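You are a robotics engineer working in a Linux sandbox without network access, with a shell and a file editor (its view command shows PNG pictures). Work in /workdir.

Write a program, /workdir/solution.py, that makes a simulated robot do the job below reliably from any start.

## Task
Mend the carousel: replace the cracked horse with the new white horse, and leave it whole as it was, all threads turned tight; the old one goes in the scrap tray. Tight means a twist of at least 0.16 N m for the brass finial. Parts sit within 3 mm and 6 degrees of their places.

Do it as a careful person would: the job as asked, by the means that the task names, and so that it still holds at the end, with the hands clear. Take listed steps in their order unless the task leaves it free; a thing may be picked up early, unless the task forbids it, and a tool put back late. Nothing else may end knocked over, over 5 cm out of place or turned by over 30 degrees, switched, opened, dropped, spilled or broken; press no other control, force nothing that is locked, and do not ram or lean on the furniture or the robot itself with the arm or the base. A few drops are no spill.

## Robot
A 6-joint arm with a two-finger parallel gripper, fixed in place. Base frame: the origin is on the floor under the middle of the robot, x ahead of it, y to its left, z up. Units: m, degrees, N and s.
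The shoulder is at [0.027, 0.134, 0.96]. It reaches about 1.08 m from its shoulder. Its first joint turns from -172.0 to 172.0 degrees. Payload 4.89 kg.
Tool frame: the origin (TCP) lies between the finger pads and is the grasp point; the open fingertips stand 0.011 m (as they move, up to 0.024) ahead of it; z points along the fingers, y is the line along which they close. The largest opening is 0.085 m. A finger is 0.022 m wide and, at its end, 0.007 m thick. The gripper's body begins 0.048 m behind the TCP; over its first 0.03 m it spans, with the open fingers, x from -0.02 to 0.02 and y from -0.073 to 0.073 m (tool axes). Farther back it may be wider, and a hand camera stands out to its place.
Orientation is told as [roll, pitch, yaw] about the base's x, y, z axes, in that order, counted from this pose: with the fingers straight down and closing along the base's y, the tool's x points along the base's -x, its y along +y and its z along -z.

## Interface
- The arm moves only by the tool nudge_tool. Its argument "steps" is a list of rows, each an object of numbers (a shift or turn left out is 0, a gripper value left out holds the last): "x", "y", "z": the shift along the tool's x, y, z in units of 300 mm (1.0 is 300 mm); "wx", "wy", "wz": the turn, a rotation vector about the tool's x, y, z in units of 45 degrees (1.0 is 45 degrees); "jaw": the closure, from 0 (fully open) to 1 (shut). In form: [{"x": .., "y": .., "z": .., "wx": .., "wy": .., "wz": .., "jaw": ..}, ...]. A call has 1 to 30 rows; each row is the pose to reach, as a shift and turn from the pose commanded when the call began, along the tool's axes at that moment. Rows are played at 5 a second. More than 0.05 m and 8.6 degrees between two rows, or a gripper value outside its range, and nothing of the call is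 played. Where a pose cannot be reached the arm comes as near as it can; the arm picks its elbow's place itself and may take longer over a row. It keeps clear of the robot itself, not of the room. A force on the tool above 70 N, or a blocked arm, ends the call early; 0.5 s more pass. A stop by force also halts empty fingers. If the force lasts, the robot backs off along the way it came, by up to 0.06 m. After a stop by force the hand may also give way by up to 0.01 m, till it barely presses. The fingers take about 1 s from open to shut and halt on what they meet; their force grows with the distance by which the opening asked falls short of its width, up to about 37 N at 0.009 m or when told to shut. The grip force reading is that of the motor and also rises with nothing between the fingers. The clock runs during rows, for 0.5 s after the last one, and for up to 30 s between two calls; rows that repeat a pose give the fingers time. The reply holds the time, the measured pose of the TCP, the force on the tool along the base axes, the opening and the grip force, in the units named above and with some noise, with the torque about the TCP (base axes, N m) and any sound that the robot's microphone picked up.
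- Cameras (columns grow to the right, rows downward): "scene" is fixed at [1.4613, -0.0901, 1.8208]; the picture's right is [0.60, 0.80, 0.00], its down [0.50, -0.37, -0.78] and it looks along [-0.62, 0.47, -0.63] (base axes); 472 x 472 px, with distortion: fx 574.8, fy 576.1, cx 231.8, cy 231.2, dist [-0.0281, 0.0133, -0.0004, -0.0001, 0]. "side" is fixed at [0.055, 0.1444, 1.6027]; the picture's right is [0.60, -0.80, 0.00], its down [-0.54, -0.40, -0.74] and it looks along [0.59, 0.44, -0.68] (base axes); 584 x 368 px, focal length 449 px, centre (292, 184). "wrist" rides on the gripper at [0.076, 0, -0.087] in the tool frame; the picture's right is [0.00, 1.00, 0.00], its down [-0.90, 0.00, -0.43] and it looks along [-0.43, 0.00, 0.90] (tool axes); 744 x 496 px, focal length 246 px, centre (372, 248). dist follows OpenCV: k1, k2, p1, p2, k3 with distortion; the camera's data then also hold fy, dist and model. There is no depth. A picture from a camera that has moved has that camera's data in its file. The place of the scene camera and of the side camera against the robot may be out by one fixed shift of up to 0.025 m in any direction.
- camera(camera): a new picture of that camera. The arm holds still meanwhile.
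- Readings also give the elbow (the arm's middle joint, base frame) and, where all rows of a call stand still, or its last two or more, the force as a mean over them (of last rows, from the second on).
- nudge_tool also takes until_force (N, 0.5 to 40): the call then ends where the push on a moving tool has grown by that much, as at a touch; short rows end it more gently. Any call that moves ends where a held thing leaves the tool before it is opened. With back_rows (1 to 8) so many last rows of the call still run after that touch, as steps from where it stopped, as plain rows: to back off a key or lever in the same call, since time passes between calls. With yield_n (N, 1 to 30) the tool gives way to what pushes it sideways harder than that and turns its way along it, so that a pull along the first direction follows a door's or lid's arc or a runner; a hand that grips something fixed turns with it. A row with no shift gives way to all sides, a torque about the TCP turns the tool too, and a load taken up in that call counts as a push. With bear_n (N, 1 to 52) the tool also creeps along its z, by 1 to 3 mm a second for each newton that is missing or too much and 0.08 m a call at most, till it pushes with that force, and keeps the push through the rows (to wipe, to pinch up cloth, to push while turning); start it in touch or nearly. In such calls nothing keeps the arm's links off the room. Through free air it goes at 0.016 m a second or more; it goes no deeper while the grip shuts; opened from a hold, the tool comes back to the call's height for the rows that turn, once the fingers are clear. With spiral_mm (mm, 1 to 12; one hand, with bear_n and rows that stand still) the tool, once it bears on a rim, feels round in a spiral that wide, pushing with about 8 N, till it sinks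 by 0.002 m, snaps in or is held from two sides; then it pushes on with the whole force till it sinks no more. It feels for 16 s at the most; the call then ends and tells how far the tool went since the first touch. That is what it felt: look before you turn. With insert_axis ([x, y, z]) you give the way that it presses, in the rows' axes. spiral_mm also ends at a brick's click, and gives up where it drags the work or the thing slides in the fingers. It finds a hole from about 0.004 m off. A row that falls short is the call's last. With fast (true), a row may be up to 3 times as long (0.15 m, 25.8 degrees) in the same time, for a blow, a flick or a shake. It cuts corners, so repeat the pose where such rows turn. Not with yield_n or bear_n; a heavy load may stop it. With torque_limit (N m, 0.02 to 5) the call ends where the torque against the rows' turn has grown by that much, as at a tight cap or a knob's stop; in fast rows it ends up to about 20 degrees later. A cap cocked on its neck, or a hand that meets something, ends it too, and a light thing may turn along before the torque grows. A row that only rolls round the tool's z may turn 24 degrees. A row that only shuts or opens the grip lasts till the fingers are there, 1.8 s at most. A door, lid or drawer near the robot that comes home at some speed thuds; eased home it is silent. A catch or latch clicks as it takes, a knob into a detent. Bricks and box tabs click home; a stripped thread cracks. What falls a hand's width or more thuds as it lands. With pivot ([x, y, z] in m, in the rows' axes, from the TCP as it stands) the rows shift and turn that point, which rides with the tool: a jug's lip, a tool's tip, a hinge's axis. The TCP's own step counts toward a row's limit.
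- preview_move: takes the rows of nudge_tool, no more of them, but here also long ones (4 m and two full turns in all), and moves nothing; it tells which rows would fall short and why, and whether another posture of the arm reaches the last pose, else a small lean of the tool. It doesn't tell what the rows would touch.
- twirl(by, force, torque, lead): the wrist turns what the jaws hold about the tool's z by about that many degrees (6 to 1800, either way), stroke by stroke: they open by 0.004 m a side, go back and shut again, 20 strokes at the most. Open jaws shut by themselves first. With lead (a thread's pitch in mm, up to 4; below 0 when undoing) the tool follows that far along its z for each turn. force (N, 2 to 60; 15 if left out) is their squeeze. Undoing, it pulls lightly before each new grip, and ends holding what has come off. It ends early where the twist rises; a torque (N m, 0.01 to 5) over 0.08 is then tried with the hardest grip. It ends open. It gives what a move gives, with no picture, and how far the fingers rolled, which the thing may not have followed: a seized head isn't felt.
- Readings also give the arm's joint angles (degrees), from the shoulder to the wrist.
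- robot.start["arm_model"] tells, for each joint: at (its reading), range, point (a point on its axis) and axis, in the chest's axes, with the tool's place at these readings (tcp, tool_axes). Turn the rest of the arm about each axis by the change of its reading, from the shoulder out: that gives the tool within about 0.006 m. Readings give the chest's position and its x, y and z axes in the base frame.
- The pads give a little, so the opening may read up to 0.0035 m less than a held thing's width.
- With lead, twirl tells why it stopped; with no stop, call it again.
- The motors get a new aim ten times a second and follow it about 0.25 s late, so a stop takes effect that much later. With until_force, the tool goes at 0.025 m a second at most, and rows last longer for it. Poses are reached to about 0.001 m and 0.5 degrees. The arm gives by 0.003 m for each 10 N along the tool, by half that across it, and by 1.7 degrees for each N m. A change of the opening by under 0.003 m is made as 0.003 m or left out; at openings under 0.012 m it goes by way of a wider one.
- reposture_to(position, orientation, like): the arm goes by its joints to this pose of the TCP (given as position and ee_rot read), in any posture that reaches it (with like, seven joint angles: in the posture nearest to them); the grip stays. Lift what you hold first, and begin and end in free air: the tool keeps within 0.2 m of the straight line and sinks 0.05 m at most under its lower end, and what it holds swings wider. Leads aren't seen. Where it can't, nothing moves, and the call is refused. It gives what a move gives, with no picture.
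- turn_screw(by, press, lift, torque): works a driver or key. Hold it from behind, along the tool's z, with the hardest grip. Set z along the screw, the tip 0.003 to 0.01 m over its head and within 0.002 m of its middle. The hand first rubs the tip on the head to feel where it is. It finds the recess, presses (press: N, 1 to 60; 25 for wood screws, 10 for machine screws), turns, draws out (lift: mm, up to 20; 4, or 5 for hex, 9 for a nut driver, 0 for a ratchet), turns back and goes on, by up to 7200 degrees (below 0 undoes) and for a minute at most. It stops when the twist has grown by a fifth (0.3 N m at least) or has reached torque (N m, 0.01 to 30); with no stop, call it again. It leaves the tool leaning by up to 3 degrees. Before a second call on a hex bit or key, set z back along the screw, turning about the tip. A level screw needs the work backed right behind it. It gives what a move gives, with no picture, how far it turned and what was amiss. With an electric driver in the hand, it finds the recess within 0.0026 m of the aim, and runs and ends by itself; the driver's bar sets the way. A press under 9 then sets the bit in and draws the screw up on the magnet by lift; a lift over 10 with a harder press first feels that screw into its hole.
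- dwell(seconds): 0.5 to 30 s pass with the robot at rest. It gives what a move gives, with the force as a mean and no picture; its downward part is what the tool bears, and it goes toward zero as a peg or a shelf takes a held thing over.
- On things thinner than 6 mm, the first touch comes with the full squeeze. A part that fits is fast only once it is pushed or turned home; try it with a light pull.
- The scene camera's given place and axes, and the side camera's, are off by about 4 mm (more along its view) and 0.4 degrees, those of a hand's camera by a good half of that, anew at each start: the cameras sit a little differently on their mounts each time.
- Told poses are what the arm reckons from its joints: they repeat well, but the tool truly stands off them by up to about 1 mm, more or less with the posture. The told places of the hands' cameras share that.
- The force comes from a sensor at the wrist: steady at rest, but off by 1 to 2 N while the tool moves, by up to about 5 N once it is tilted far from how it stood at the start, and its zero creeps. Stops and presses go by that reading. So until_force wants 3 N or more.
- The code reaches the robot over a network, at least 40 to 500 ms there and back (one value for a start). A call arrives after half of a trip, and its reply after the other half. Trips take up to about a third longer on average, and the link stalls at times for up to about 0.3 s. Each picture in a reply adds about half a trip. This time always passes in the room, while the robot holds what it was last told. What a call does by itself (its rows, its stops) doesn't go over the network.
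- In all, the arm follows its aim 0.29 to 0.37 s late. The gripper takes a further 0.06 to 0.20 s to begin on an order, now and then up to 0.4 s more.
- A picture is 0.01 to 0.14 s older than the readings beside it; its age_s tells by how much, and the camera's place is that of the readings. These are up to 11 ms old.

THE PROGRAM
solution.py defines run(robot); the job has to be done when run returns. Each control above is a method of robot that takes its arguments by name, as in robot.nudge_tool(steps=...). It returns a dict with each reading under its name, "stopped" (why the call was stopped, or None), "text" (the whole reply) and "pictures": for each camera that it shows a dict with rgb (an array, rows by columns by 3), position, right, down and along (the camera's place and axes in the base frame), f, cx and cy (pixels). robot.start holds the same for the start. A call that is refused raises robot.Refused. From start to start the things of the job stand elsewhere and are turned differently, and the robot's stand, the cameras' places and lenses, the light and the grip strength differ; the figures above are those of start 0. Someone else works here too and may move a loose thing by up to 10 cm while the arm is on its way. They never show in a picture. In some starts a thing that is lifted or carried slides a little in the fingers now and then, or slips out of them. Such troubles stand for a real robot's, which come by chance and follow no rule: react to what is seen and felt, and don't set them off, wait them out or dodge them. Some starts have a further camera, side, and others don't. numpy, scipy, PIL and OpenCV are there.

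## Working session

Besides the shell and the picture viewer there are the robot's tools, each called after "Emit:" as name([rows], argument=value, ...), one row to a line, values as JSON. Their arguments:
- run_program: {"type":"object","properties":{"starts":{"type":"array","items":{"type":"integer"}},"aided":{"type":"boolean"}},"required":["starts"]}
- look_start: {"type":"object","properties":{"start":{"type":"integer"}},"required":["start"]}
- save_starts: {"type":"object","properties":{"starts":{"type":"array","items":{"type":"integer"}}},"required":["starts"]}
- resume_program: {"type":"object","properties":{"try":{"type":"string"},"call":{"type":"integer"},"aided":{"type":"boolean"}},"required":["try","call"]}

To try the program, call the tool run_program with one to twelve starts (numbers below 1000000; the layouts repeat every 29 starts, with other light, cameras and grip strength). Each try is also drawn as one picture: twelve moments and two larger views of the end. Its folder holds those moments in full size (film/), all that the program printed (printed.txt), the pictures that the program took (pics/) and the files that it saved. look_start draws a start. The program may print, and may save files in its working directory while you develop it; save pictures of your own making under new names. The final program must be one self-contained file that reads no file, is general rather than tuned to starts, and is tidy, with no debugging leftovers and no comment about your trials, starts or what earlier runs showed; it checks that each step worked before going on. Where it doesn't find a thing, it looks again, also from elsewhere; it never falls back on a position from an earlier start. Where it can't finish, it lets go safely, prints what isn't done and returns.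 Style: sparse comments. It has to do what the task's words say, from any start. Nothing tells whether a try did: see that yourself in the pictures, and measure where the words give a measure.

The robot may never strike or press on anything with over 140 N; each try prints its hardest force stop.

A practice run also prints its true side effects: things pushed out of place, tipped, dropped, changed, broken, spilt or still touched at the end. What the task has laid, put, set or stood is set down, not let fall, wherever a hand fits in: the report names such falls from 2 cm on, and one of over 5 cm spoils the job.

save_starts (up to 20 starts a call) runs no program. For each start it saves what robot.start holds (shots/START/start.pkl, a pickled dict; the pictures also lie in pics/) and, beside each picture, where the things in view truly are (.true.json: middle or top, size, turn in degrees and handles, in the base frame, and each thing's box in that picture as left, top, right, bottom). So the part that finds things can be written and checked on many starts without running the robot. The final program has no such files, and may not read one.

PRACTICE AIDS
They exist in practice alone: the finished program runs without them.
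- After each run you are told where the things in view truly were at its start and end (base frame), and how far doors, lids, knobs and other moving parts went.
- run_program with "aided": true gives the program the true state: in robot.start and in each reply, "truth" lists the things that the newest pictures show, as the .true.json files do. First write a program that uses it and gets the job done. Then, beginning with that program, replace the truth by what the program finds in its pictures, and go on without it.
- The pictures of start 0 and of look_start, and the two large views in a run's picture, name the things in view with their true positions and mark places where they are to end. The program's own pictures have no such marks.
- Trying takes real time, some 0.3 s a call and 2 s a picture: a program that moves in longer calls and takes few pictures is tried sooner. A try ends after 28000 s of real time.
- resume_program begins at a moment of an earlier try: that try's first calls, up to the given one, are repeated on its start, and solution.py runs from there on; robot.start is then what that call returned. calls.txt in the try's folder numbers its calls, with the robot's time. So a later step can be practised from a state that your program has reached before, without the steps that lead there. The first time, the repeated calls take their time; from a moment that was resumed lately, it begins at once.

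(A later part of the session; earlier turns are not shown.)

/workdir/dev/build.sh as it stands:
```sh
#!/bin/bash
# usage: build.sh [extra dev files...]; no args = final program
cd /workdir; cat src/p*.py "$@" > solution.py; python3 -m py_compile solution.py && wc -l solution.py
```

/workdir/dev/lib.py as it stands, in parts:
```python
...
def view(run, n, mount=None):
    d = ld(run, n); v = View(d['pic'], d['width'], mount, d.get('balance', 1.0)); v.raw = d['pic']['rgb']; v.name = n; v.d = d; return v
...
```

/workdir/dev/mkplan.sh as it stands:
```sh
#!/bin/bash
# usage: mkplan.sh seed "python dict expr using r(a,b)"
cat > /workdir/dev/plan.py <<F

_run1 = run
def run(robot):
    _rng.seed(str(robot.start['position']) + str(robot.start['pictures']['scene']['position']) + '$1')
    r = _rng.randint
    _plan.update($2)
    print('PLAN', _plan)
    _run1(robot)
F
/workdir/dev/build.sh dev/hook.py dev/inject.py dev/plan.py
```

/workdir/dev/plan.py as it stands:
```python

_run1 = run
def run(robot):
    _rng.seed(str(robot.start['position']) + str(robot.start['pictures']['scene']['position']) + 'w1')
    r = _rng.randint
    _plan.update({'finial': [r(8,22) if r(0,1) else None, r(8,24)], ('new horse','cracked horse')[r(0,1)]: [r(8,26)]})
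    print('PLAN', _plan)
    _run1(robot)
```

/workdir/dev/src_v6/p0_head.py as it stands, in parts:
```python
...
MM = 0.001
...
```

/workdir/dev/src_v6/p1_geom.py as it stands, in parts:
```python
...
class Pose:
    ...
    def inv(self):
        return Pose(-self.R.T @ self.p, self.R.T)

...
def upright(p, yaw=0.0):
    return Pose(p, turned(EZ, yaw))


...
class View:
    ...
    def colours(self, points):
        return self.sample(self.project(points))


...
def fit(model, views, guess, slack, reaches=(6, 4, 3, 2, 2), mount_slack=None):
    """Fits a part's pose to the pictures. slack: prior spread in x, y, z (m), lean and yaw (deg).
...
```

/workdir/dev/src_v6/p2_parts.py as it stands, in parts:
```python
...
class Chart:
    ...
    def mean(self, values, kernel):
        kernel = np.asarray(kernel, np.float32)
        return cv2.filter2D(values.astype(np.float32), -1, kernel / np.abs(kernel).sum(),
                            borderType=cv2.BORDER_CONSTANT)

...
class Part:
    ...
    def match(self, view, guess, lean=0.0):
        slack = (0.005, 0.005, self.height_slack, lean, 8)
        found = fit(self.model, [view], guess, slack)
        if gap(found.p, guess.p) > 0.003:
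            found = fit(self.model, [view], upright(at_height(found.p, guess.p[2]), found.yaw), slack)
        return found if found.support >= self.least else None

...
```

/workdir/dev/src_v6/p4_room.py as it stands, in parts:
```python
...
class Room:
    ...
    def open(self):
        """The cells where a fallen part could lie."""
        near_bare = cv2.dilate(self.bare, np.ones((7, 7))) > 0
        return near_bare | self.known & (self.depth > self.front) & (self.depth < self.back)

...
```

View /tmp/a.png

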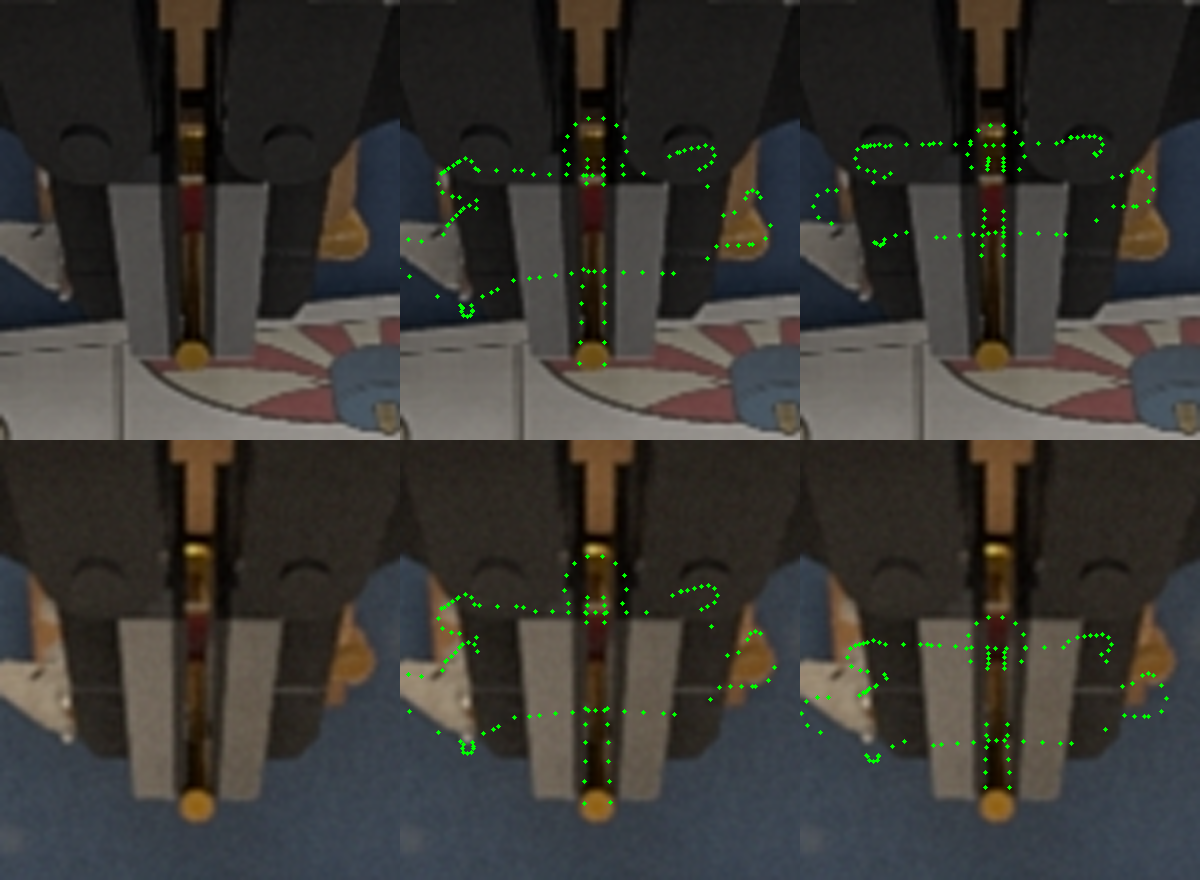

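```bash
cd /workdir; sed -n 108,186p solution.py; sed -n 240,300p solution.py
```

```text
class View:
    """A picture with its camera. The hand camera's mount is a shared 6-vector of corrections."""

    def __init__(self, picture, opening=None, mount=None, balance=1.0):
        self.rgb = cv2.GaussianBlur(np.float32(picture['rgb'] * balance), (0, 0), 0.6)
        self.told_eye = np.array(picture['position'], float)
        self.told_axes = np.array([picture[k] for k in ('right', 'down', 'along')], float)
        self.f = np.array([picture['f'], picture.get('fy') or picture['f']], float)
        self.centre = np.array([picture['cx'], picture['cy']], float) - 0.5
        self.dist = picture.get('dist')
        self.mount = np.zeros(6) if mount is None else mount
        self.clear = np.ones(self.rgb.shape[:2], np.uint8)
        if opening is not None:
            self.hide_gripper(opening)

    @property
    def eye(self):
        return self.told_eye + self.mount[:3] @ self.told_axes

    @property
    def axes(self):
        return Rotation.from_rotvec(self.mount[3:]).as_matrix() @ self.told_axes

    def hide_gripper(self, opening):
        tool = Pose(-CAMERA_AXES @ CAMERA_AT, CAMERA_AXES)
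        tip, half = fingertips(opening), opening / 2
        height, width = self.clear.shape
        for side in (-1, 1):
            corners = tool([(-0.011, side * half, -0.02), (-0.011, side * half, tip),
                            (0.011, side * half, tip), (0.011, side * (half + 0.009), tip),
                            (0.011, side * (half + 0.03), -0.02)])
            corners = corners - self.mount[:3]
            uv = self.centre + self.f * corners[:, :2] / corners[:, 2:]
            outline = np.vstack([uv, [uv[-1, 0] + side * 0.3 * width, height], [uv[0, 0], height]])
            outline[2:5, 1] -= 3
            cv2.fillPoly(self.clear, [np.round(outline).astype(np.int32)], 0)
        self.clear[int(0.81 * height):] = 0

    def hide(self, points):
        if ((points - self.eye) @ self.axes[2]).min() > 0.005:
            pixels = np.int32(np.clip(self.project(points), -9999, 9999))
            cv2.fillConvexPoly(self.clear, cv2.convexHull(pixels), 0)

    def project(self, points):
        local = (np.asarray(points) - self.eye) @ self.axes.T
        xy = local[..., :2] / np.maximum(local[..., 2:], 1e-4)
        if self.dist is not None:
            rr = np.minimum((xy ** 2).sum(-1, keepdims=True), 1.0)
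            xy = xy * (1 + rr * (self.dist[0] + rr * self.dist[1]))
        return self.centre + self.f * xy

    def sample(self, uv):
        """Colours at these pixels, and whether each is in plain sight."""
        shape = uv.shape[:-1]
        flat = np.clip(uv.reshape(-1, 2), -9, 9999).astype(np.float32)
        count = len(flat)
        grid = np.resize(flat, (count // 1024 + 1, 1024, 2))
        rgb = cv2.remap(self.rgb, grid, None, cv2.INTER_LINEAR, borderMode=cv2.BORDER_REPLICATE)
        seen = cv2.remap(self.clear, grid, None, cv2.INTER_NEAREST)
        return (rgb.reshape(-1, rgb.shape[2])[:count].reshape(*shape, -1),
                seen.reshape(-1)[:count].reshape(shape) > 0)

    def colours(self, points):
        return self.sample(self.project(points))


CAMERA_AT = np.array([0.0757, 0.0, -0.0863])
CAMERA_AXES = unit(np.array([[0, 1, 0], [-0.9028, 0, -0.4301], [-0.4301, 0, 0.9028]]))


def fingertips(opening):
    """How far the fingertips stand ahead of the TCP."""
    return float(np.sqrt(0.057 ** 2 - (opening / 2 - 0.0053) ** 2) - 0.0325)


# ---------------------------------------------------------------- edge models
# A model maps the eye (in the part's frame) to rows of: point, tangent, outward direction and
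# the colour channel that falls on the way out (zero: any change of colour).

def find_edges(view, rows, pose, reach):
    """Searches across each model edge; gives the points, the pixels found, normals and flags."""
    points = pose(rows[:, :3])
    uv = view.project(points)
    along = unit(view.project(points + 1e-4 * rows[:, 3:6] @ pose.R.T) - uv)
    normal = along[:, ::-1] * (1, -1)
    outward = view.project(points + 1e-4 * rows[:, 6:9] @ pose.R.T) - uv
    normal *= np.where((normal * outward).sum(1) < 0, -1.0, 1.0)[:, None]
    offsets = np.arange(-reach - 1, reach + 1.01, 0.5)
    grid = uv[:, None, None] + offsets[:, None, None] * normal[:, None, None] \
        + np.array([-1.0, 0.0, 1.0])[:, None] * along[:, None, None]
    rgb, seen = view.sample(grid)
    profile = rgb.mean(2)
    fall = profile[:, :-2] - profile[:, 2:]
    channel = rows[:, 9:]
    fall = np.where(channel.any(1)[:, None], np.einsum('nkc,nc->nk', fall, channel),
                    np.linalg.norm(fall, axis=2) * 0.6)
    inner, offsets = fall[:, 1:-1], offsets[2:-2]
    peak = (inner >= fall[:, :-2]) & (inner > fall[:, 2:]) & (inner > 3.5)
    best = np.argmax(peak * np.sqrt(np.abs(inner)) * np.exp(-0.7 * (offsets / reach) ** 2), 1)
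    n = np.arange(len(rows))
    before, top, after = fall[n, best], fall[n, best + 1], fall[n, best + 2]
    shift = offsets[best] + 0.25 * (before - after) / np.minimum(before - 2 * top + after, -1e-6)
    visible = seen[:, seen.shape[1] // 2, 1]
    return points, uv + np.where(peak[n, best], shift, 0)[:, None] * normal, normal, \
        peak[n, best] & visible, visible


def fit(model, views, guess, slack, reaches=(6, 4, 3, 2, 2), mount_slack=None):
    """Fits a part's pose to the pictures. slack: prior spread in x, y, z (m), lean and yaw (deg).

    With mount_slack the camera mount is refined too. The pose gets .support, the share of
    the model's visible edges that were found.
    """
    sigma = np.r_[slack[:3], np.radians([slack[3], slack[3], slack[4]]),
                  np.zeros(6) if mount_slack is None else mount_slack]
    pose, mount = Pose(guess.p, guess.R), views[0].mount
    for reach in reaches:
        found = [(view, rows := model(pose.inv()(view.eye)), *find_edges(view, rows, pose, reach)[1:])
                 for view in views]
        for scale in (reach / 2, reach / 4, reach / 4):
            drift = np.r_[pose.p - guess.p, Rotation.from_matrix(pose.R @ guess.R.T).as_rotvec(), mount]
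            H, g, support = np.eye(12), -drift / np.maximum(sigma, 1e-9) * (sigma > 0), []
            for view, rows, target, normal, ok, visible in found:
                points = pose(rows[ok, :3])
                local = (points - view.eye) @ view.axes.T
                miss = ((target[ok] - view.project(points)) * normal[ok]).sum(1)
                pull = normal[ok] * view.f / local[:, 2:]
                pull = np.c_[pull, -(pull * local[:, :2]).sum(1) / local[:, 2]]
                world = pull @ view.axes
                J = np.c_[world, np.cross(points - pose.p, world), -pull, np.cross(local, pull)] * sigma
                weight = 1 / (1 + (miss / scale) ** 2) ** 2
                H += (J.T * weight) @ J
                g += (J.T * weight) @ miss
                support.append((np.abs(miss) < 0.9).sum() / max(visible.sum(), 0.3 * len(rows)))
            step = np.linalg.solve(H, g) * sigma
            pose = Pose(pose.p + step[:3], Rotation.from_rotvec(step[3:6]).as_matrix() @ pose.R)
            mount += step[6:]
    pose.support = float(np.median(support))
    return pose
```

```bash
cd /workdir; cat > dev/inhand5.py <<'EOF'
from dev.data import *
from collections import defaultdict
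M={'finial':finial_model,'canopy':canopy_model,'cracked horse':horse_model,'new horse':horse_model}
S=defaultdict(list)
for f in sorted(glob.glob('/workdir/runs/0[234]*_start*/printed.txt')):
    run=f.split('/')[-2]
    if int(run[:3])<28: continue
    L=open(f).read().split('\n')
    for a,b in zip(L,L[1:]):
        m=re.match(r'HAND (finial|canopy|cracked horse|new horse) (UNSEEN )?\[(.*?)\] yaw (\S+) lean (\S+) sup (\S+) moved (None|\[.*?\])(.*)',b)
        if not m or not a.startswith('LOOK') or float(m[5])>15: continue
        name=a.split()[1]
        try: d=ld(run,name)
        except Exception: continue
        v=view(run,name,d['mount'])
        mv=np.zeros(3) if m[2] else np.array(m[7][1:-1].split(),float)
        g=upright((np.array(m[3].split(),float)-mv)*MM,float(m[4]))
        vis=v.colours(g(M[m[1]](g.inv()(v.eye))[:,:3]))[1].mean()
        S[m[1]].append((vis,float(m[6]),np.linalg.norm(mv),run,name,bool(m[2]),a.split()[4],b))
for k,rows in S.items():
    vis=np.array([r[0] for r in rows]); print(k,len(rows),np.percentile(vis,[0,1,5,25,50,100]).round(2))
    if 'horse' in k:
        for r in sorted(rows)[:16]: print('   %.2f sup %.2f moved %.1f'%r[:3],*r[3:7])
EOF
time python3 -m dev.inhand5
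```

```text
finial 230 [0.72 0.72 0.74 0.77 0.79 0.87]
canopy 352 [0.57 0.75 0.76 0.77 0.78 0.98]
cracked horse 150 [0.84 0.85 0.86 0.88 0.89 0.96]
   0.84 sup 0.84 moved 0.3 036_start1998 v26 False scrap_old.look
   0.85 sup 0.88 moved 0.5 036_start1996 v26 False scrap_old.look
   0.85 sup 0.77 moved 0.6 028_start74 v25 False scrap_old.take_old.look
   0.85 sup 0.82 moved 0.4 038_start2008 v26 False scrap_old.look
   0.85 sup 0.82 moved 0.4 049_start5001 v35 False scrap_old.take_old.look
   0.86 sup 0.81 moved 0.3 029_start67 v25 False scrap_old.take_old.look
   0.86 sup 0.81 moved 0.4 036_start2005 v25 False scrap_old.take_old.look
   0.86 sup 0.91 moved 0.3 036_start2005 v26 False scrap_old.look
   0.86 sup 0.82 moved 0.5 036_start2007 v25 False scrap_old.take_old.look
   0.86 sup 0.84 moved 0.5 038_start2011 v26 False scrap_old.look
   0.87 sup 0.85 moved 0.2 043_start3017 v26 False scrap_old.look
   0.87 sup 0.76 moved 0.7 028_start87 v25 False scrap_old.take_old.look
   0.87 sup 0.88 moved 0.9 043_start3022 v26 False scrap_old.look
   0.87 sup 0.86 moved 0.3 029_start67 v26 False scrap_old.look
   0.87 sup 0.81 moved 0.6 028_start87 v26 False scrap_old.look
   0.87 sup 0.84 moved 0.5 029_start60 v26 False scrap_old.look
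new horse 264 [0.13 0.61 0.82 0.84 0.85 0.99]
   0.13 sup 0.54 moved 25.7 049_start5002 v74 False fit_new.stand_new.look
   0.22 sup 0.58 moved 16.4 049_start5004 v49 False fit_new.stand_new.look
   0.27 sup 0.82 moved 9.6 049_start5004 v50 False fit_new.stand_new.seat.look
   0.81 sup 0.82 moved 0.4 049_start5011 v53 False fit_new.look
   0.81 sup 0.86 moved 0.5 029_start67 v34 False fit_new.look
   0.82 sup 0.77 moved 0.5 036_start1996 v34 False fit_new.look
   0.82 sup 0.94 moved 0.8 036_start1996 v35 False fit_new.look
   0.82 sup 0.89 moved 20.0 028_start82 v33 False fit_new.look
   0.82 sup 0.79 moved 0.9 036_start2007 v34 False fit_new.look
   0.82 sup 0.91 moved 0.6 031_start75 v34 False fit_new.look
   0.82 sup 0.82 moved 0.5 036_start2002 v33 False fit_new.look
   0.82 sup 0.88 moved 0.2 042_start3022 v33 False fit_new.look
   0.82 sup 0.85 moved 0.3 042_start3022 v35 False fit_new.look
   0.82 sup 0.90 moved 0.5 028_start80 v35 False fit_new.look
   0.82 sup 0.91 moved 0.4 036_start1996 v33 False fit_new.look
   0.82 sup 0.83 moved 0.4 036_start2007 v35 False fit_new.look
real	0m15.708s
user	0m8.023s
sys	0m1.134s
```

```bash
cd /workdir; cat > /tmp/e.py <<'EOF'
from dev.ed import sub
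sub(2,'''        best = fit(self.model, [view], guess, (0.002, 0.002, 0.001, 2, 3))
''','''        in_sight = view.colours(guess(self.model(guess.inv()(view.eye))[:, :3]))[1]
        if in_sight.mean() < 0.4:
            return guess
        best = fit(self.model, [view], guess, (0.002, 0.002, 0.001, 2, 3))
''')
EOF
PYTHONPATH=. python3 /tmp/e.py; dev/mkplan.sh w2 "{'new horse': [r(5,22)], 'canopy': [None, r(4,16) if r(0,2)==0 else None]}"
```

```text
2103 solution.py
```

Emit:
run_program(starts=[5002,5004,5012,5013,5014,5015,5016,5017,5018,5019], aided=true)

```text
start 5002: the program ran to its end; ended at 420 s after 184 calls; force stops 0; side effects: none; picture: runs/050_start5002/film.png
truly, at the start (base frame, m): carousel base middle [0.517, 0.594, 0.899], turned 4.0 degrees; white horse middle [0.749, 0.622, 0.855], turned -5.0 degrees; white horse middle [0.567, 0.598, 0.891], turned 94.0 degrees; white horse middle [0.512, 0.644, 0.891], turned -176.0 degrees; white horse middle [0.467, 0.59, 0.891], turned -86.0 degrees; striped canopy middle [0.517, 0.594, 0.961], turned 4.0 degrees; brass finial middle [0.517, 0.594, 1.004], turned 4.0 degrees; cracked horse middle [0.521, 0.544, 0.891], turned 4.0 degrees; scrap tray top [0.305, 0.615, 0.804], turned 0.0 degrees
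truly, at the end (base frame, m): carousel base middle [0.517, 0.594, 0.899], turned 4.0 degrees; white horse middle [0.747, 0.622, 0.855], turned 176.0 degrees; white horse middle [0.567, 0.598, 0.891], turned 94.0 degrees; white horse middle [0.512, 0.644, 0.891], turned -176.0 degrees; white horse middle [0.467, 0.59, 0.891], turned -86.0 degrees; striped canopy middle [0.453, 0.784, 0.827], turned -15.0 degrees; brass finial middle [0.332, 0.751, 0.815], turned 88.0 degrees; cracked horse middle [0.301, 0.607, 0.811], turned -17.0 degrees; scrap tray top [0.305, 0.614, 0.804], turned 0.0 degrees; scrap tray middle [0.305, 0.614, 0.817], turned 0.0 degrees
truly, parts that move: top wrapping sideboard drawer slides from 0 (shut) to 308 (open) mm: 0 at the start, 0 to 0 on the way, 0 at the end; right wrapping sideboard door turns from 0 (shut) to 108 (open) degrees: 0 at the start, 0 to 0 on the way, 0 at the end
                                                                                                                                                                                                                                                                                                                                                                                                                                                                                                                                                                                                                                                                                                                                                                                                                                                                                                                                                                                                                                                                                                                                                                                                                                                                                                                                                                                                                                                                                                                            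                                                                                                                                                                                                                                                                                                                                                                                                                                                                                                                                                                                                                                                                                                                                                                                                                                                                                                                                                                                                                                                                      .

start 5004: the program ran to its end; ended at 645 s after 267 calls; force stops 0; side effects: none; picture: runs/050_start5004/film.png
truly, at the start (base frame, m): carousel base middle [0.617, 0.605, 0.899], turned 4.0 degrees; white horse middle [0.813, 0.544, 0.855], turned -10.0 degrees; white horse middle [0.667, 0.609, 0.891], turned 94.0 degrees; white horse middle [0.567, 0.601, 0.891], turned -86.0 degrees; striped canopy middle [0.617, 0.605, 0.961], turned 4.0 degrees; brass finial middle [0.617, 0.605, 1.004], turned 4.0 degrees; cracked horse middle [0.621, 0.555, 0.891], turned 4.0 degrees; scrap tray top [0.405, 0.615, 0.804], turned 0.0 degrees
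truly, at the end (base frame, m): carousel base middle [0.617, 0.605, 0.899], turned 4.0 degrees; white horse middle [0.621, 0.555, 0.891], turned 3.0 degrees; white horse middle [0.667, 0.609, 0.891], turned 94.0 degrees; striped canopy middle [0.617, 0.605, 0.961], turned 4.0 degrees; brass finial middle [0.231, 0.889, 0.813], turned -63.0 degrees; cracked horse middle [0.397, 0.611, 0.811], turned -123.0 degrees; scrap tray top [0.401, 0.608, 0.804], turned 2.0 degrees; scrap tray middle [0.401, 0.608, 0.817], turned 2.0 degrees
truly, parts that move: top wrapping sideboard drawer slides from 0 (shut) to 308 (open) mm: 0 at the start, 0 to 0 on the way, 0 at the end; middle wrapping sideboard drawer slides from 0 (shut) to 308 (open) mm: 0 at the start, 0 to 0 on the way, 0 at the end
                                                                                                                                                                                                                                                                                                                                                                                                                                                                                                                                                                                                                                                                                                                                                                                                                                                                                                                                                                                                                                                                                                                                                                                                                                                                                                                                                                                                                                                                                                                                                                                                                                                               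                                                                                                                                                                                                                                                                                                                                                                                                                                                                                                                                                                                                                                                                                                                                                                                                                                                                                                                                   .

start 5012: the program ran to its end; ended at 547 s after 231 calls; force stops 0; side effects: none; picture: runs/050_start5012/film.png
truly, at the start (base frame, m): carousel base middle [0.6, 0.625, 0.899], turned 6.0 degrees; white horse middle [0.797, 0.559, 0.855], turned 28.0 degrees; white horse middle [0.649, 0.631, 0.891], turned 96.0 degrees; white horse middle [0.593, 0.675, 0.891], turned -174.0 degrees; white horse middle [0.55, 0.619, 0.891], turned -84.0 degrees; striped canopy middle [0.6, 0.625, 0.961], turned 6.0 degrees; brass finial middle [0.6, 0.625, 1.004], turned 6.0 degrees; cracked horse middle [0.606, 0.575, 0.891], turned 6.0 degrees; scrap tray top [0.405, 0.615, 0.804], turned 0.0 degrees
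truly, at the end (base frame, m): carousel base middle [0.6, 0.625, 0.899], turned 6.0 degrees; white horse middle [0.796, 0.56, 0.855], turned 120.0 degrees; white horse middle [0.649, 0.631, 0.891], turned 96.0 degrees; white horse middle [0.593, 0.675, 0.891], turned -174.0 degrees; white horse middle [0.55, 0.619, 0.891], turned -84.0 degrees; striped canopy middle [0.535, 0.801, 0.827], turned 16.0 degrees; brass finial middle [0.415, 0.756, 0.815], turned 71.0 degrees; cracked horse middle [0.413, 0.616, 0.811], turned 109.0 degrees; scrap tray top [0.405, 0.615, 0.804], turned 0.0 degrees; scrap tray middle [0.405, 0.615, 0.817], turned 0.0 degrees
truly, parts that move: top wrapping sideboard drawer slides from 0 (shut) to 308 (open) mm: 0 at the start, 0 to 0 on the way, 0 at the end
                                                                                                                                                                                                                                                                                                                                                                                                                                                                                                                                                                                                                                                                                                                                                                                                                                                                                                                                                                                                                                                                                                                                                                                                                                                                                                                                                                                                                                                                                                                                                                                                                                                          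                                                                                                                                                                                                                                                                                                                                                                                                                                                                                                                                                                                                                                                                                                                                                                                                                                                                                                                                        .

start 5013: the program ran to its end; ended at 747 s after 272 calls; force stops 0; side effects: carousel horse on the floor; picture: runs/050_start5013/film.png
truly, at the start (base frame, m): carousel base middle [0.516, 0.598, 0.899], turned 42.0 degrees; white horse middle [0.703, 0.551, 0.855], turned -8.0 degrees; white horse middle [0.553, 0.632, 0.891], turned 132.0 degrees; white horse middle [0.479, 0.564, 0.891], turned -48.0 degrees; striped canopy middle [0.516, 0.598, 0.961], turned 42.0 degrees; brass finial middle [0.516, 0.598, 1.004], turned 42.0 degrees; cracked horse middle [0.55, 0.562, 0.891], turned 42.0 degrees; scrap tray top [0.305, 0.565, 0.804], turned 0.0 degrees
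truly, at the end (base frame, m): carousel base middle [0.516, 0.598, 0.899], turned 42.0 degrees; white horse middle [0.294, 0.212, 0.007], turned -29.0 degrees; white horse middle [0.553, 0.632, 0.891], turned 132.0 degrees; white horse middle [0.482, 0.635, 0.891], turned -138.0 degrees; white horse middle [0.48, 0.564, 0.891], turned -48.0 degrees; striped canopy middle [0.367, 0.758, 0.827], turned 54.0 degrees; brass finial middle [0.541, 0.743, 0.815], turned 66.0 degrees; cracked horse middle [0.302, 0.558, 0.811], turned -37.0 degrees; scrap tray top [0.305, 0.565, 0.804], turned 0.0 degrees; scrap tray middle [0.305, 0.565, 0.817], turned 0.0 degrees; wooden block middle [0.702, 0.551, 0.808], turned -8.0 degrees
truly, parts that move: top wrapping sideboard drawer slides from 0 (shut) to 308 (open) mm: 0 at the start, 0 to 0 on the way, -0 at the end; middle wrapping sideboard drawer slides from 0 (shut) to 308 (open) mm: 0 at the start, 0 to 0 on the way, 0 at the end
                                                                                                                                                                                                                                                                                                                                                                                                                                                                                                                                                                                                                                                                                                                                                                                                                                                                                                                                                                                                                                                                                                                                                                                                                                                                                                                                                                                                                                                           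                                                                                                                                                                                                                                                                                                                                                                                                                                                                                                                                                                                                                                                                                                                                                                                                                                                                                                                                                                                                                                                                                                                                       .

start 5014: the program ran to its end; ended at 1062 s after 424 calls; force stops 0; side effects: none; picture: runs/050_start5014/film.png
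truly, at the start (base frame, m): carousel base middle [0.469, 0.673, 0.899], turned 0.0 degrees; white horse middle [0.68, 0.614, 0.855], turned 14.0 degrees; white horse middle [0.519, 0.673, 0.891], turned 90.0 degrees; white horse middle [0.468, 0.723, 0.891], turned 180.0 degrees; white horse middle [0.419, 0.672, 0.891], turned -90.0 degrees; striped canopy middle [0.469, 0.673, 0.961], turned 0.0 degrees; brass finial middle [0.469, 0.673, 1.004], turned 0.0 degrees; cracked horse middle [0.469, 0.623, 0.891], turned 0.0 degrees; scrap tray top [0.255, 0.665, 0.804], turned 0.0 degrees; scrap tray middle [0.255, 0.665, 0.817], turned 0.0 degrees
truly, at the end (base frame, m): carousel base middle [0.469, 0.673, 0.899], turned 0.0 degrees; white horse middle [0.47, 0.622, 0.891], turned 0.0 degrees; white horse middle [0.519, 0.673, 0.891], turned 90.0 degrees; white horse middle [0.468, 0.723, 0.891], turned 180.0 degrees; white horse middle [0.419, 0.672, 0.891], turned -90.0 degrees; striped canopy middle [0.469, 0.672, 0.961], turned 0.0 degrees; brass finial middle [0.469, 0.673, 1.004], turned 61.0 degrees; cracked horse middle [0.248, 0.661, 0.811], turned -57.0 degrees; scrap tray top [0.255, 0.665, 0.804], turned 0.0 degrees; scrap tray middle [0.255, 0.665, 0.817], turned 0.0 degrees
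truly, parts that move: top wrapping sideboard drawer slides from 0 (shut) to 308 (open) mm: 0 at the start, 0 to 0 on the way, 0 at the end; middle wrapping sideboard drawer slides from 0 (shut) to 308 (open) mm: 0 at the start, 0 to 0 on the way, 0 at the end; right wrapping sideboard door turns from 0 (shut) to 108 (open) degrees: 0 at the start, 0 to 0 on the way, 0 at the end
                                                                                                                                                                                                                                                                                                                                                                                                                                                                                                                                                                                                                                                                                                                                                                                                                                                                                                                                                                                                                                                                                                                                                                                                                                                                                                                                                                                                                                                                                                                                                                                                                                                                                                                                                                                                                                                                                                                                                                                                                                                                                                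                                                                                                                                                                                                                                                                                                                                                                                                                                                                                                  .

start 5015: the program ran to its end; ended at 1175 s after 479 calls; force stops 0; side effects: none; picture: runs/050_start5015/film.png
truly, at the start (base frame, m): carousel base middle [0.464, 0.634, 0.899], turned 19.0 degrees; white horse middle [0.651, 0.534, 0.855], turned -2.0 degrees; white horse middle [0.511, 0.651, 0.891], turned 109.0 degrees; white horse middle [0.447, 0.681, 0.891], turned -161.0 degrees; white horse middle [0.417, 0.616, 0.891], turned -71.0 degrees; striped canopy middle [0.464, 0.634, 0.961], turned 19.0 degrees; brass finial middle [0.464, 0.634, 1.004], turned 19.0 degrees; cracked horse middle [0.481, 0.587, 0.891], turned 19.0 degrees; scrap tray top [0.255, 0.615, 0.804], turned 0.0 degrees
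truly, at the end (base frame, m): carousel base middle [0.464, 0.634, 0.899], turned 19.0 degrees; white horse middle [0.481, 0.587, 0.891], turned 19.0 degrees; white horse middle [0.511, 0.651, 0.891], turned 109.0 degrees; white horse middle [0.447, 0.681, 0.891], turned -161.0 degrees; white horse middle [0.417, 0.616, 0.891], turned -71.0 degrees; striped canopy middle [0.464, 0.633, 0.961], turned 79.0 degrees; brass finial middle [0.464, 0.634, 1.004], turned 84.0 degrees; cracked horse middle [0.254, 0.6, 0.811], turned -21.0 degrees; scrap tray top [0.253, 0.607, 0.804], turned -2.0 degrees; scrap tray middle [0.253, 0.607, 0.817], turned -2.0 degrees; wooden block middle [0.65, 0.534, 0.808], turned -2.0 degrees
truly, parts that move: top wrapping sideboard drawer slides from 0 (shut) to 308 (open) mm: 0 at the start, 0 to 0 on the way, 0 at the end; middle wrapping sideboard drawer slides from 0 (shut) to 308 (open) mm: 0 at the start, 0 to 0 on the way, 0 at the end
                                                                                                                                                                                                                                                                                                                                                                                                                                                                                                                                                                                                                                                                                                                                                                                                                                                                                                                                                                                                                                                                                                                                                                                                                                                                                                                                                                                                                                                             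                                                                                                                                                                                                                                                                                                                                                                                                                                                                                                                                                                                                                                                                                                                                                                                                                                                                                                                                                                                                                                                                                                                                     .

start 5016: the program ran to its end; ended at 713 s after 343 calls; force stops 0; side effects: none; picture: runs/050_start5016/film.png
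truly, at the start (base frame, m): carousel base middle [0.538, 0.506, 0.899], turned 2.0 degrees; white horse middle [0.712, 0.447, 0.855], turned 19.0 degrees; white horse middle [0.588, 0.509, 0.891], turned 92.0 degrees; white horse middle [0.535, 0.555, 0.891], turned -178.0 degrees; white horse middle [0.488, 0.502, 0.891], turned -88.0 degrees; striped canopy middle [0.538, 0.506, 0.961], turned 2.0 degrees; brass finial middle [0.538, 0.506, 1.004], turned 2.0 degrees; cracked horse middle [0.541, 0.456, 0.891], turned 2.0 degrees; scrap tray top [0.355, 0.515, 0.804], turned 0.0 degrees; scrap tray middle [0.355, 0.515, 0.817], turned 0.0 degrees; tissue box middle [0.099, 0.579, 0.836], turned 18.0 degrees
truly, at the end (base frame, m): carousel base middle [0.538, 0.506, 0.899], turned 2.0 degrees; white horse middle [0.541, 0.455, 0.891], turned 2.0 degrees; white horse middle [0.588, 0.509, 0.891], turned 92.0 degrees; white horse middle [0.535, 0.555, 0.891], turned -178.0 degrees; white horse middle [0.488, 0.503, 0.891], turned -88.0 degrees; striped canopy middle [0.538, 0.506, 0.961], turned 2.0 degrees; brass finial middle [0.538, 0.506, 1.004], turned 76.0 degrees; cracked horse middle [0.353, 0.506, 0.811], turned -17.0 degrees; scrap tray top [0.355, 0.515, 0.804], turned 0.0 degrees; scrap tray middle [0.355, 0.515, 0.817], turned 0.0 degrees; wooden block middle [0.71, 0.447, 0.808], turned 19.0 degrees
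truly, parts that move: top wrapping sideboard drawer slides from 0 (shut) to 308 (open) mm: 0 at the start, 0 to 0 on the way, 0 at the end
                                                                                                                                                                                                                                                                                                                                                                                                                                                                                                                                                                                                                                                                                                                                                                                                                                                                                                                                                                                                                                                                                                                                                                                                                                                                                                                                                                                                                                                                                                                                                                                                                                                                                                                                                                                                                                                                                                                                                                                                                                                                                                                                                                                                                                                                                                                                                   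                                                                                                                                                                                                                                               .

start 5017: the program ran to its end; ended at 567 s after 322 calls; force stops 0; side effects: none; picture: runs/050_start5017/film.png
truly, at the start (base frame, m): carousel base middle [0.573, 0.685, 0.899], turned -23.0 degrees; white horse middle [0.722, 0.509, 0.855], turned -32.0 degrees; white horse middle [0.619, 0.666, 0.891], turned 67.0 degrees; white horse middle [0.526, 0.704, 0.891], turned -113.0 degrees; striped canopy middle [0.573, 0.685, 0.961], turned -23.0 degrees; brass finial middle [0.573, 0.685, 1.004], turned -23.0 degrees; cracked horse middle [0.554, 0.639, 0.891], turned -23.0 degrees; scrap tray top [0.355, 0.565, 0.804], turned 0.0 degrees; tissue box middle [0.099, 0.629, 0.836], turned 18.0 degrees
truly, at the end (base frame, m): carousel base middle [0.574, 0.686, 0.899], turned -24.0 degrees; white horse middle [0.554, 0.64, 0.891], turned -24.0 degrees; white horse middle [0.62, 0.667, 0.891], turned 66.0 degrees; white horse middle [0.528, 0.705, 0.891], turned -114.0 degrees; striped canopy middle [0.574, 0.686, 0.961], turned -24.0 degrees; brass finial middle [0.574, 0.686, 1.004], turned -1.0 degrees; cracked horse middle [0.355, 0.556, 0.811], turned -21.0 degrees; scrap tray top [0.355, 0.565, 0.804], turned 0.0 degrees; scrap tray middle [0.355, 0.565, 0.817], turned 0.0 degrees; wooden block middle [0.722, 0.51, 0.808], turned -32.0 degrees
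truly, parts that move: top wrapping sideboard drawer slides from 0 (shut) to 308 (open) mm: 0 at the start, 0 to 0 on the way, 0 at the end; middle wrapping sideboard drawer slides from 0 (shut) to 308 (open) mm: 0 at the start, 0 to 0 on the way, 0 at the end
                                                                                                                                                                                                                                                                                                                                                                                                                                                                                                                                                                                                                                                                                                                                                                                                                                                                                                                                                                                                                                                                                                                                                                                                                                                                                                                                                                                                                                                                                                                                                                                                                                                                                                                                                                                                                                                                                                                                                                                                                                                                                                                                                                                                                          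                                                                                                                                                                                                                                                                                                                                                                        .

start 5018: the program ran to its end; ended at 662 s after 327 calls; force stops 0; side effects: none; picture: runs/050_start5018/film.png
truly, at the start (base frame, m): carousel base middle [0.474, 0.638, 0.899], turned 10.0 degrees; white horse middle [0.664, 0.503, 0.855], turned 13.0 degrees; white horse middle [0.523, 0.647, 0.891], turned 100.0 degrees; white horse middle [0.465, 0.687, 0.891], turned -170.0 degrees; white horse middle [0.425, 0.628, 0.891], turned -80.0 degrees; striped canopy middle [0.474, 0.638, 0.961], turned 10.0 degrees; brass finial middle [0.474, 0.638, 1.004], turned 10.0 degrees; cracked horse middle [0.483, 0.589, 0.891], turned 10.0 degrees; scrap tray top [0.255, 0.565, 0.804], turned 0.0 degrees; scrap tray middle [0.255, 0.565, 0.817], turned 0.0 degrees
truly, at the end (base frame, m): carousel base middle [0.474, 0.638, 0.899], turned 9.0 degrees; white horse middle [0.483, 0.588, 0.891], turned 9.0 degrees; white horse middle [0.523, 0.647, 0.891], turned 99.0 degrees; white horse middle [0.465, 0.687, 0.891], turned -171.0 degrees; white horse middle [0.425, 0.628, 0.891], turned -81.0 degrees; striped canopy middle [0.475, 0.637, 0.961], turned 10.0 degrees; brass finial middle [0.474, 0.638, 1.004], turned 61.0 degrees; cracked horse middle [0.25, 0.558, 0.811], turned -29.0 degrees; scrap tray top [0.255, 0.565, 0.804], turned 0.0 degrees; scrap tray middle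 [0.255, 0.565, 0.817], turned 0.0 degrees; wooden block middle [0.663, 0.503, 0.808], turned 13.0 degrees
truly, parts that move: top wrapping sideboard drawer slides from 0 (shut) to 308 (open) mm: 0 at the start, 0 to 0 on the way, 0 at the end; middle wrapping sideboard drawer slides from 0 (shut) to 308 (open) mm: 0 at the start, 0 to 0 on the way, 0 at the end; right wrapping sideboard door turns from 0 (shut) to 108 (open) degrees: 0 at the start, 0 to 0 on the way, 0 at the end
                                                                                                                                                                                                                                                                                                                                                                                                                                                                                                                                                                                                                                                                                                                                                                                                                                                                                                                                                                                                                                                                                                                                                                                                                                                                                                                                                                                                                                                                                                                                                                                                                                                                                                                                                                                                                                                                                                                                                                                     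                                                                                                                                                                                                                                                                                                                                                                                                                                                                                                                                                                                                             .

start 5019: the program ran to its end; ended at 675 s after 314 calls; force stops 0; side effects: none; picture: runs/050_start5019/film.png
truly, at the start (base frame, m): carousel base middle [0.567, 0.539, 0.899], turned 7.0 degrees; white horse middle [0.73, 0.474, 0.855], turned 33.0 degrees; white horse middle [0.616, 0.546, 0.891], turned 97.0 degrees; white horse middle [0.56, 0.589, 0.891], turned -173.0 degrees; white horse middle [0.517, 0.532, 0.891], turned -83.0 degrees; striped canopy middle [0.567, 0.539, 0.961], turned 7.0 degrees; brass finial middle [0.567, 0.539, 1.004], turned 7.0 degrees; cracked horse middle [0.574, 0.49, 0.891], turned 7.0 degrees; scrap tray top [0.355, 0.515, 0.804], turned 0.0 degrees; scrap tray middle [0.355, 0.515, 0.817], turned 0.0 degrees; tissue box middle [0.098, 0.579, 0.836], turned 18.0 degrees
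truly, at the end (base frame, m): carousel base middle [0.567, 0.539, 0.899], turned 7.0 degrees; white horse middle [0.573, 0.49, 0.891], turned 7.0 degrees; white horse middle [0.616, 0.546, 0.891], turned 97.0 degrees; white horse middle [0.517, 0.533, 0.891], turned -83.0 degrees; striped canopy middle [0.567, 0.539, 0.961], turned 6.0 degrees; brass finial middle [0.567, 0.539, 1.004], turned 70.0 degrees; cracked horse middle [0.351, 0.506, 0.811], turned -33.0 degrees; scrap tray top [0.355, 0.515, 0.804], turned 0.0 degrees; scrap tray middle [0.355, 0.515, 0.817], turned 0.0 degrees; wooden block middle [0.729, 0.473, 0.808], turned 32.0 degrees
truly, parts that move: top wrapping sideboard drawer slides from 0 (shut) to 308 (open) mm: 0 at the start, 0 to 0 on the way, 0 at the end; middle wrapping sideboard drawer slides from 0 (shut) to 308 (open) mm: 0 at the start, 0 to 0 on the way, 0 at the end
                                                                                                                                                                                                                                                                                                                                                                                                                                                                                                                                                                                                                                                                                                                                                                                                                                                                                                                                                                                                                                                                                                                                                                                                                                                                                                                                                                                                                                                                                                                                  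                                                                                                                                                                                                                                                                                                                                                                                                                                                                                                                                                                                                                                                                                                                                                                                                                                                                                                                                                                                                                                                                .
```

```bash
cd /workdir; python3 dev/st.py 050 22 | grep -v "lay finial\|lay canopy\|cracked horse" | cut -c1-140; tail -32 runs/050_start5002/printed.txt | cut -c1-190
```

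```text
== 050_start5002
93: Could not take the finial off: stopped in row 21: the held thing left the tool.
108: see finial v18 near 333,753,810: 0.71 331,751,815 l3 c-135 T 332,751,815 l0
189: INJECT new horse row 9 of 12 fit_new.carry.go [0.592, 0.5307, 0.9669] 0
207: see new horse v40 near 592,539,810: 0.82 666,484,807 l90 c-12 T 666,485,807 l90
227: Could not fit the new horse: a pose is out of reach.
235: Could not fit the new horse: a pose is out of reach.
243: Could not fit the new horse: a pose is out of reach.
251: Could not fit the new horse: a pose is out of reach.
256: Not done: fit the new horse; put the canopy back; screw the finial tight.
== 050_start5004
94: Could not take the finial off: stopped in row 6: the held thing left the tool.
109: see finial v18 near 553,659,810: None  lNone cNone T 231,889,813 l90
144: see finial v33 near 218,772,810: 0.46 230,888,811 l93 c35 T 231,889,813 l90
151: see finial v36 near 222,882,810: 0.51 227,890,809 l97 c35 T 231,889,813 l90
152: Could not stand the finial up: the finial lies where the fingers cannot get at it.
194: see finial v45 near 219,884,810: 0.45 227,890,810 l97 c32 T 231,889,813 l90
195: Could not stand the finial up: the finial lies where the fingers cannot get at it.
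294: INJECT canopy row 8 of 19 close_canopy.carry.go [0.5584, 0.7466, 0.9735] 0
309: see canopy v68 near 562,752,810: 0.92 558,766,827 l0 c-141 T 558,766,827 l0
343: see finial v76 near 219,885,810: 0.39 226,891,809 l97 c30 T 231,889,813 l90
344: Could not screw the finial tight: the finial lies where the fingers cannot get at it.
354: see finial v79 near 218,886,810: 0.49 226,891,809 l98 c31 T 231,889,813 l90
355: Could not screw the finial tight: the finial lies where the fingers cannot get at it.
360: Not done: screw the finial tight.
== 050_start5012
185: INJECT new horse row 8 of 10 fit_new.carry.go [0.675, 0.5655, 0.9676] 0
203: see new horse v37 near 676,572,810: 0.21 751,552,841 l60 c-2 T 755,563,823 l90
210: see new horse v40 near 759,552,810: 0.83 755,562,823 l90 c13 T 755,563,823 l90
215: lay new horse 641,540,804 l80 c-10
235: see new horse v46 near 700,530,810: 0.81 690,532,807 l90 c-10 T 690,533,807 l90
240: lay new horse 377,860,804 l80 c-50
260: see new horse v52 near 415,815,810: 0.87 408,821,807 l89 c-52 T 409,822,807 l90
283: Could not fit the new horse: a pose is out of reach.
291: Could not fit the new horse: a pose is out of reach.
300: Could not fit the new horse: a pose is out of reach.
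309: Could not fit the new horse: a pose is out of reach.
314: Not done: fit the new horse; put the canopy back; screw the finial tight.
== 050_start5013
194: INJECT new horse row 1 of 4 fit_new.go [0.5543, 0.5545, 0.9664] 0
215: see new horse v41 near 549,560,810: 0.11 539,573,887 l150 c-67 T 480,564,891 l0
280: Could not fit the new horse: the new horse is not found.
299: see new horse v74 near 549,560,810: 0.11 546,571,890 l165 c-96 T 553,632,891 l0
350: Could not fit the new horse: the new horse is not found.
355: Not done: fit the new horse; put the canopy back; screw the finial tight.
== 050_start5014
184: INJECT new horse row 2 of 10 fit_new.carry.go [0.5865, 0.6047, 0.93] 0
202: see new horse v37 near 586,612,810: 0.70 539,597,826 l119 c-171 T 538,596,827 l119
208: lay new horse 583,661,851 l119 c-90
230: see new horse v43 near 583,608,810: 0.73 583,616,826 l119 c-90 T 583,616,827 l119
264: Could not fit the new horse: stopped in row 14: the held thing left the tool.
280: see new horse v53 near 550,612,810: 0.82 564,586,807 l92 c168 T 564,585,807 l90
288: lay new horse 604,664,804 l80 c-110
308: see new horse v59 near 583,608,810: 0.80 586,616,807 l91 c-110 T 587,616,807 l90
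342: Could not fit the new horse: stopped in row 22: the held thing left the tool.
358: see new horse v69 near 573,609,810: 0.80 585,599,807 l91 c29 T 585,598,807 l90
363: lay new horse 583,667,804 l80 c-90
384: see new horse v75 near 583,608,810: 0.83 584,615,807 l91 c-87 T 583,615,807 l90
468: see finial v90 near 268,803,810: 0.63 268,802,815 l5 c-115 T 268,802,815 l0
556: The carousel is mended.
== 050_start5015
197: INJECT new horse row 7 of 9 fit_new.carry.go [0.5521, 0.5931, 0.9652] 0
215: see new horse v37 near 549,600,810: 0.86 568,579,807 l90 c-135 T 568,580,807 l90
220: lay new horse 182,839,808 l90 c-30
241: see new horse v43 near 234,809,810: 0.89 226,814,807 l90 c-30 T 226,813,807 l90
316: INJECT canopy row 10 of 19 close_canopy.carry.go [0.4256, 0.6858, 1.0706] 0
331: see canopy v58 near 429,692,810: 0.61 385,794,826 l179 c-85 T 386,795,827 l180
351: see canopy v62 near 789,583,810: 0.63 798,583,829 l144 c-45 T 798,583,831 l144
373: see canopy v66 near 369,794,810: 0.41 413,821,829 l144 c-123 T 414,821,831 l144
393: see canopy v70 near 369,794,810: 0.54 397,810,829 l145 c-153 T 398,810,831 l145
414: see canopy v74 near 369,794,810: 0.46 382,819,830 l144 c-99 T 382,819,831 l145
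436: see canopy v78 near 369,794,810: 0.66 310,801,829 l144 c-3 T 310,801,831 l144
...
608: The carousel is mended.
== 050_start5016
184: INJECT new horse row 2 of 9 fit_new.carry.go [0.6309, 0.4398, 0.9361] 0
202: see new horse v37 near 630,448,810: 0.75 634,413,807 l90 c147 T 634,412,807 l90
207: lay new horse 877,445,821 l90 c170
209: Could not fit the new horse: stopped in row 9: the held thing left the tool.
225: see new horse v43 near 784,449,810: 0.79 714,432,823 l89 c152 T 714,432,823 l90
234: lay new horse 317,766,804 l80 c-70
255: see new horse v49 near 337,710,810: 0.87 334,719,808 l90 c-70 T 335,720,807 l90
350: see finial v64 near 383,666,810: 0.77 403,707,816 l1 c-120 T 403,707,815 l0
445: The carousel is mended.
== 050_start5017
181: INJECT new horse row 7 of 10 fit_new.carry.go [0.6118, 0.596, 0.9667] 0
199: see new horse v37 near 615,602,810: 0.65 681,572,828 l78 c-22 T 681,572,826 l76
339: see finial v62 near 509,546,810: 0.67 509,545,815 l3 c-68 T 508,545,815 l0
430: The carousel is mended.
== 050_start5018
181: INJECT new horse row 8 of 10 fit_new.carry.go [0.5557, 0.581, 0.9664] 0
199: see new horse v37 near 554,589,810: 0.14 536,608,874 l52 c-60 T 523,647,891 l0
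220: see new horse v46 near 635,558,810: 0.79 676,599,806 l91 c154 T 675,598,807 l90
229: lay new horse 580,583,804 l80 c-110
249: see new horse v52 near 559,527,810: 0.88 555,541,807 l90 c-123 T 556,541,807 l90
337: see finial v67 near 424,498,810: 0.66 424,498,815 l1 c-155 T 424,498,815 l0
429: The carousel is mended.
== 050_start5019
175: INJECT new horse row 2 of 8 fit_new.carry.go [0.656, 0.4787, 0.9479] 1
193: see new horse v37 near 654,486,810: 0.76 688,517,813 l103 c126 T 689,517,813 l103
204: lay new horse 560,419,804 l80 c170
224: see new horse v43 near 501,430,810: 0.78 518,427,807 l90 c168 T 518,428,807 l90
323: see finial v59 near 382,671,810: 0.71 381,670,815 l4 c-106 T 382,670,815 l0
413: The carousel is mended.
Could not fit the new horse: a pose is out of reach.
  #166 386.6 recover.feel [0.7035, 0.581, 1.0203] [0.1, -15.2, 62.0] F[1.28, 0.18, 0.36] T0.04 w0.0179 g0 q6 -30  
  #167 388.1 recover.jaws [0.7035, 0.5809, 1.0203] [0.1, -15.2, 62.0] F[1.34, 0.23, 0.32] T0.05 w0.0241 g0 q6 -30  
  #168 389.9 recover.go [0.7036, 0.5809, 1.0397] [0.1, -15.2, 62.0] F[1.0, 0.2, -0.3] T0.02 w0.0241 g0 q6 -30  
  #169 391.4 fit_new.take_new.sight.travel.go [0.704, 0.5813, 1.0199] [-0.3, -15.0, 62.1] F[1.2, 0.3, 0.2] T0.03 w0.0179 g0 q6 -30  
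LOOK v45 #170 391.4 fit_new.take_new.sight.look [0.704, 0.5813, 1.0199] [-0.3, -15.0, 62.1]
SPOT block v45 [748.8 621.6 799.9] yaw -5.5 lean 0.0 sup 0.85  TRUE [0.748, 0.622, 0.808] yaw -5.0 tilt 0 z [0.8, 0.816]
MATCH new horse [748.6 621.3 804.9] yaw 175.8 lean 0.5 sup 0.86 guess [748.8 621.6 804.9] yaw 174.5 lean 0.0 sup -1.00  TRUE [0.747, 0.622, 0.855] yaw 176.0 tilt 0 z [0.805, 0.906]
Could not fit the new horse: a pose is out of reach.
  #171 394.9 recover.feel [0.7039, 0.5813, 1.02] [-0.3, -15.0, 62.1] F[1.26, 0.08, 0.38] T0.04 w0.0179 g0 q6 -30  
  #172 396.4 recover.jaws [0.7039, 0.5813, 1.0199] [-0.3, -15.0, 62.1] F[1.28, 0.11, 0.39] T0.04 w0.0241 g0 q6 -30  
  #173 398.3 recover.go [0.7041, 0.5815, 1.04] [-0.3, -15.0, 62.1] F[1.4, -0.1, -0.1] T0.02 w0.0241 g0 q6 -30  
  #174 399.7 fit_new.take_new.sight.travel.go [0.7038, 0.5813, 1.02] [0.2, -15.1, 61.9] F[1.1, 0.0, 0.7] T0.05 w0.0179 g0 q6 -30  
LOOK v46 #175 399.7 fit_new.take_new.sight.look [0.7038, 0.5813, 1.02] [0.2, -15.1, 61.9]
SPOT block v46 [748.6 621.7 799.9] yaw -5.5 lean 0.0 sup 0.85  TRUE [0.748, 0.622, 0.808] yaw -5.0 tilt 0 z [0.8, 0.816]
MATCH new horse [748.2 621.7 804.9] yaw 176.0 lean 0.3 sup 0.84 guess [748.6 621.7 804.9] yaw 174.5 lean 0.0 sup -1.00  TRUE [0.747, 0.622, 0.855] yaw 176.0 tilt 0 z [0.805, 0.906]
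Could not fit the new horse: a pose is out of reach.
  #176 403.4 recover.feel [0.7038, 0.5814, 1.0201] [0.2, -15.1, 61.9] F[1.13, 0.29, 0.56] T0.05 w0.0179 g0 q6 -30  
  #177 404.9 recover.jaws [0.7038, 0.5814, 1.0201] [0.2, -15.1, 61.9] F[1.11, 0.24, 0.57] T0.04 w0.0241 g0 q6 -30  
  #178 406.9 recover.go [0.7041, 0.5814, 1.0398] [0.2, -15.1, 61.9] F[1.3, 0.5, -0.4] T0.01 w0.0241 g0 q6 -30  
  #179 408.4 fit_new.take_new.sight.travel.go [0.7037, 0.5813, 1.0201] [0.2, -15.1, 61.9] F[1.5, 0.1, 0.3] T0.06 w0.0179 g0 q6 -30  
LOOK v47 #180 408.4 fit_new.take_new.sight.look [0.7037, 0.5813, 1.0201] [0.2, -15.1, 61.9]
SPOT block v47 [748.7 621.6 799.9] yaw -5.5 lean 0.0 sup 0.83  TRUE [0.748, 0.622, 0.808] yaw -5.0 tilt 0 z [0.8, 0.816]
MATCH new horse [748.2 621.4 804.9] yaw 175.9 lean 0.2 sup 0.87 guess [748.7 621.6 804.9] yaw 174.5 lean 0.0 sup -1.00  TRUE [0.747, 0.622, 0.855] yaw 176.0 tilt 0 z [0.805, 0.906]
Could not fit the new horse: a pose is out of reach.
  #181 412.0 recover.feel [0.7038, 0.5813, 1.0201] [0.2, -15.1, 61.9] F[1.29, 0.06, 0.2] T0.05 w0.0179 g0 q6 -30  
  #182 413.6 recover.jaws [0.7037, 0.5813, 1.0201] [-0.2, -15.0, 62.4] F[1.44, 0.13, 0.23] T0.04 w0.0241 g0 q6 -30  
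  #183 415.5 recover.go [0.7038, 0.5815, 1.0398] [-0.2, -15.0, 62.4] F[1.3, 0.1, -0.4] T0.01 w0.0241 g0 q6 -30  
  #184 419.3 finish.travel.go [0.446, 0.4987, 1.1702] [0.1, 0.0, 72.2] F[0.28, -0.2, 0.18] T0.00 w0.0241 g0 q6 -32  
Not done: fit the new horse; put the canopy back; screw the finial tight.
CPU 23
                                                                                                                                                                                              
```

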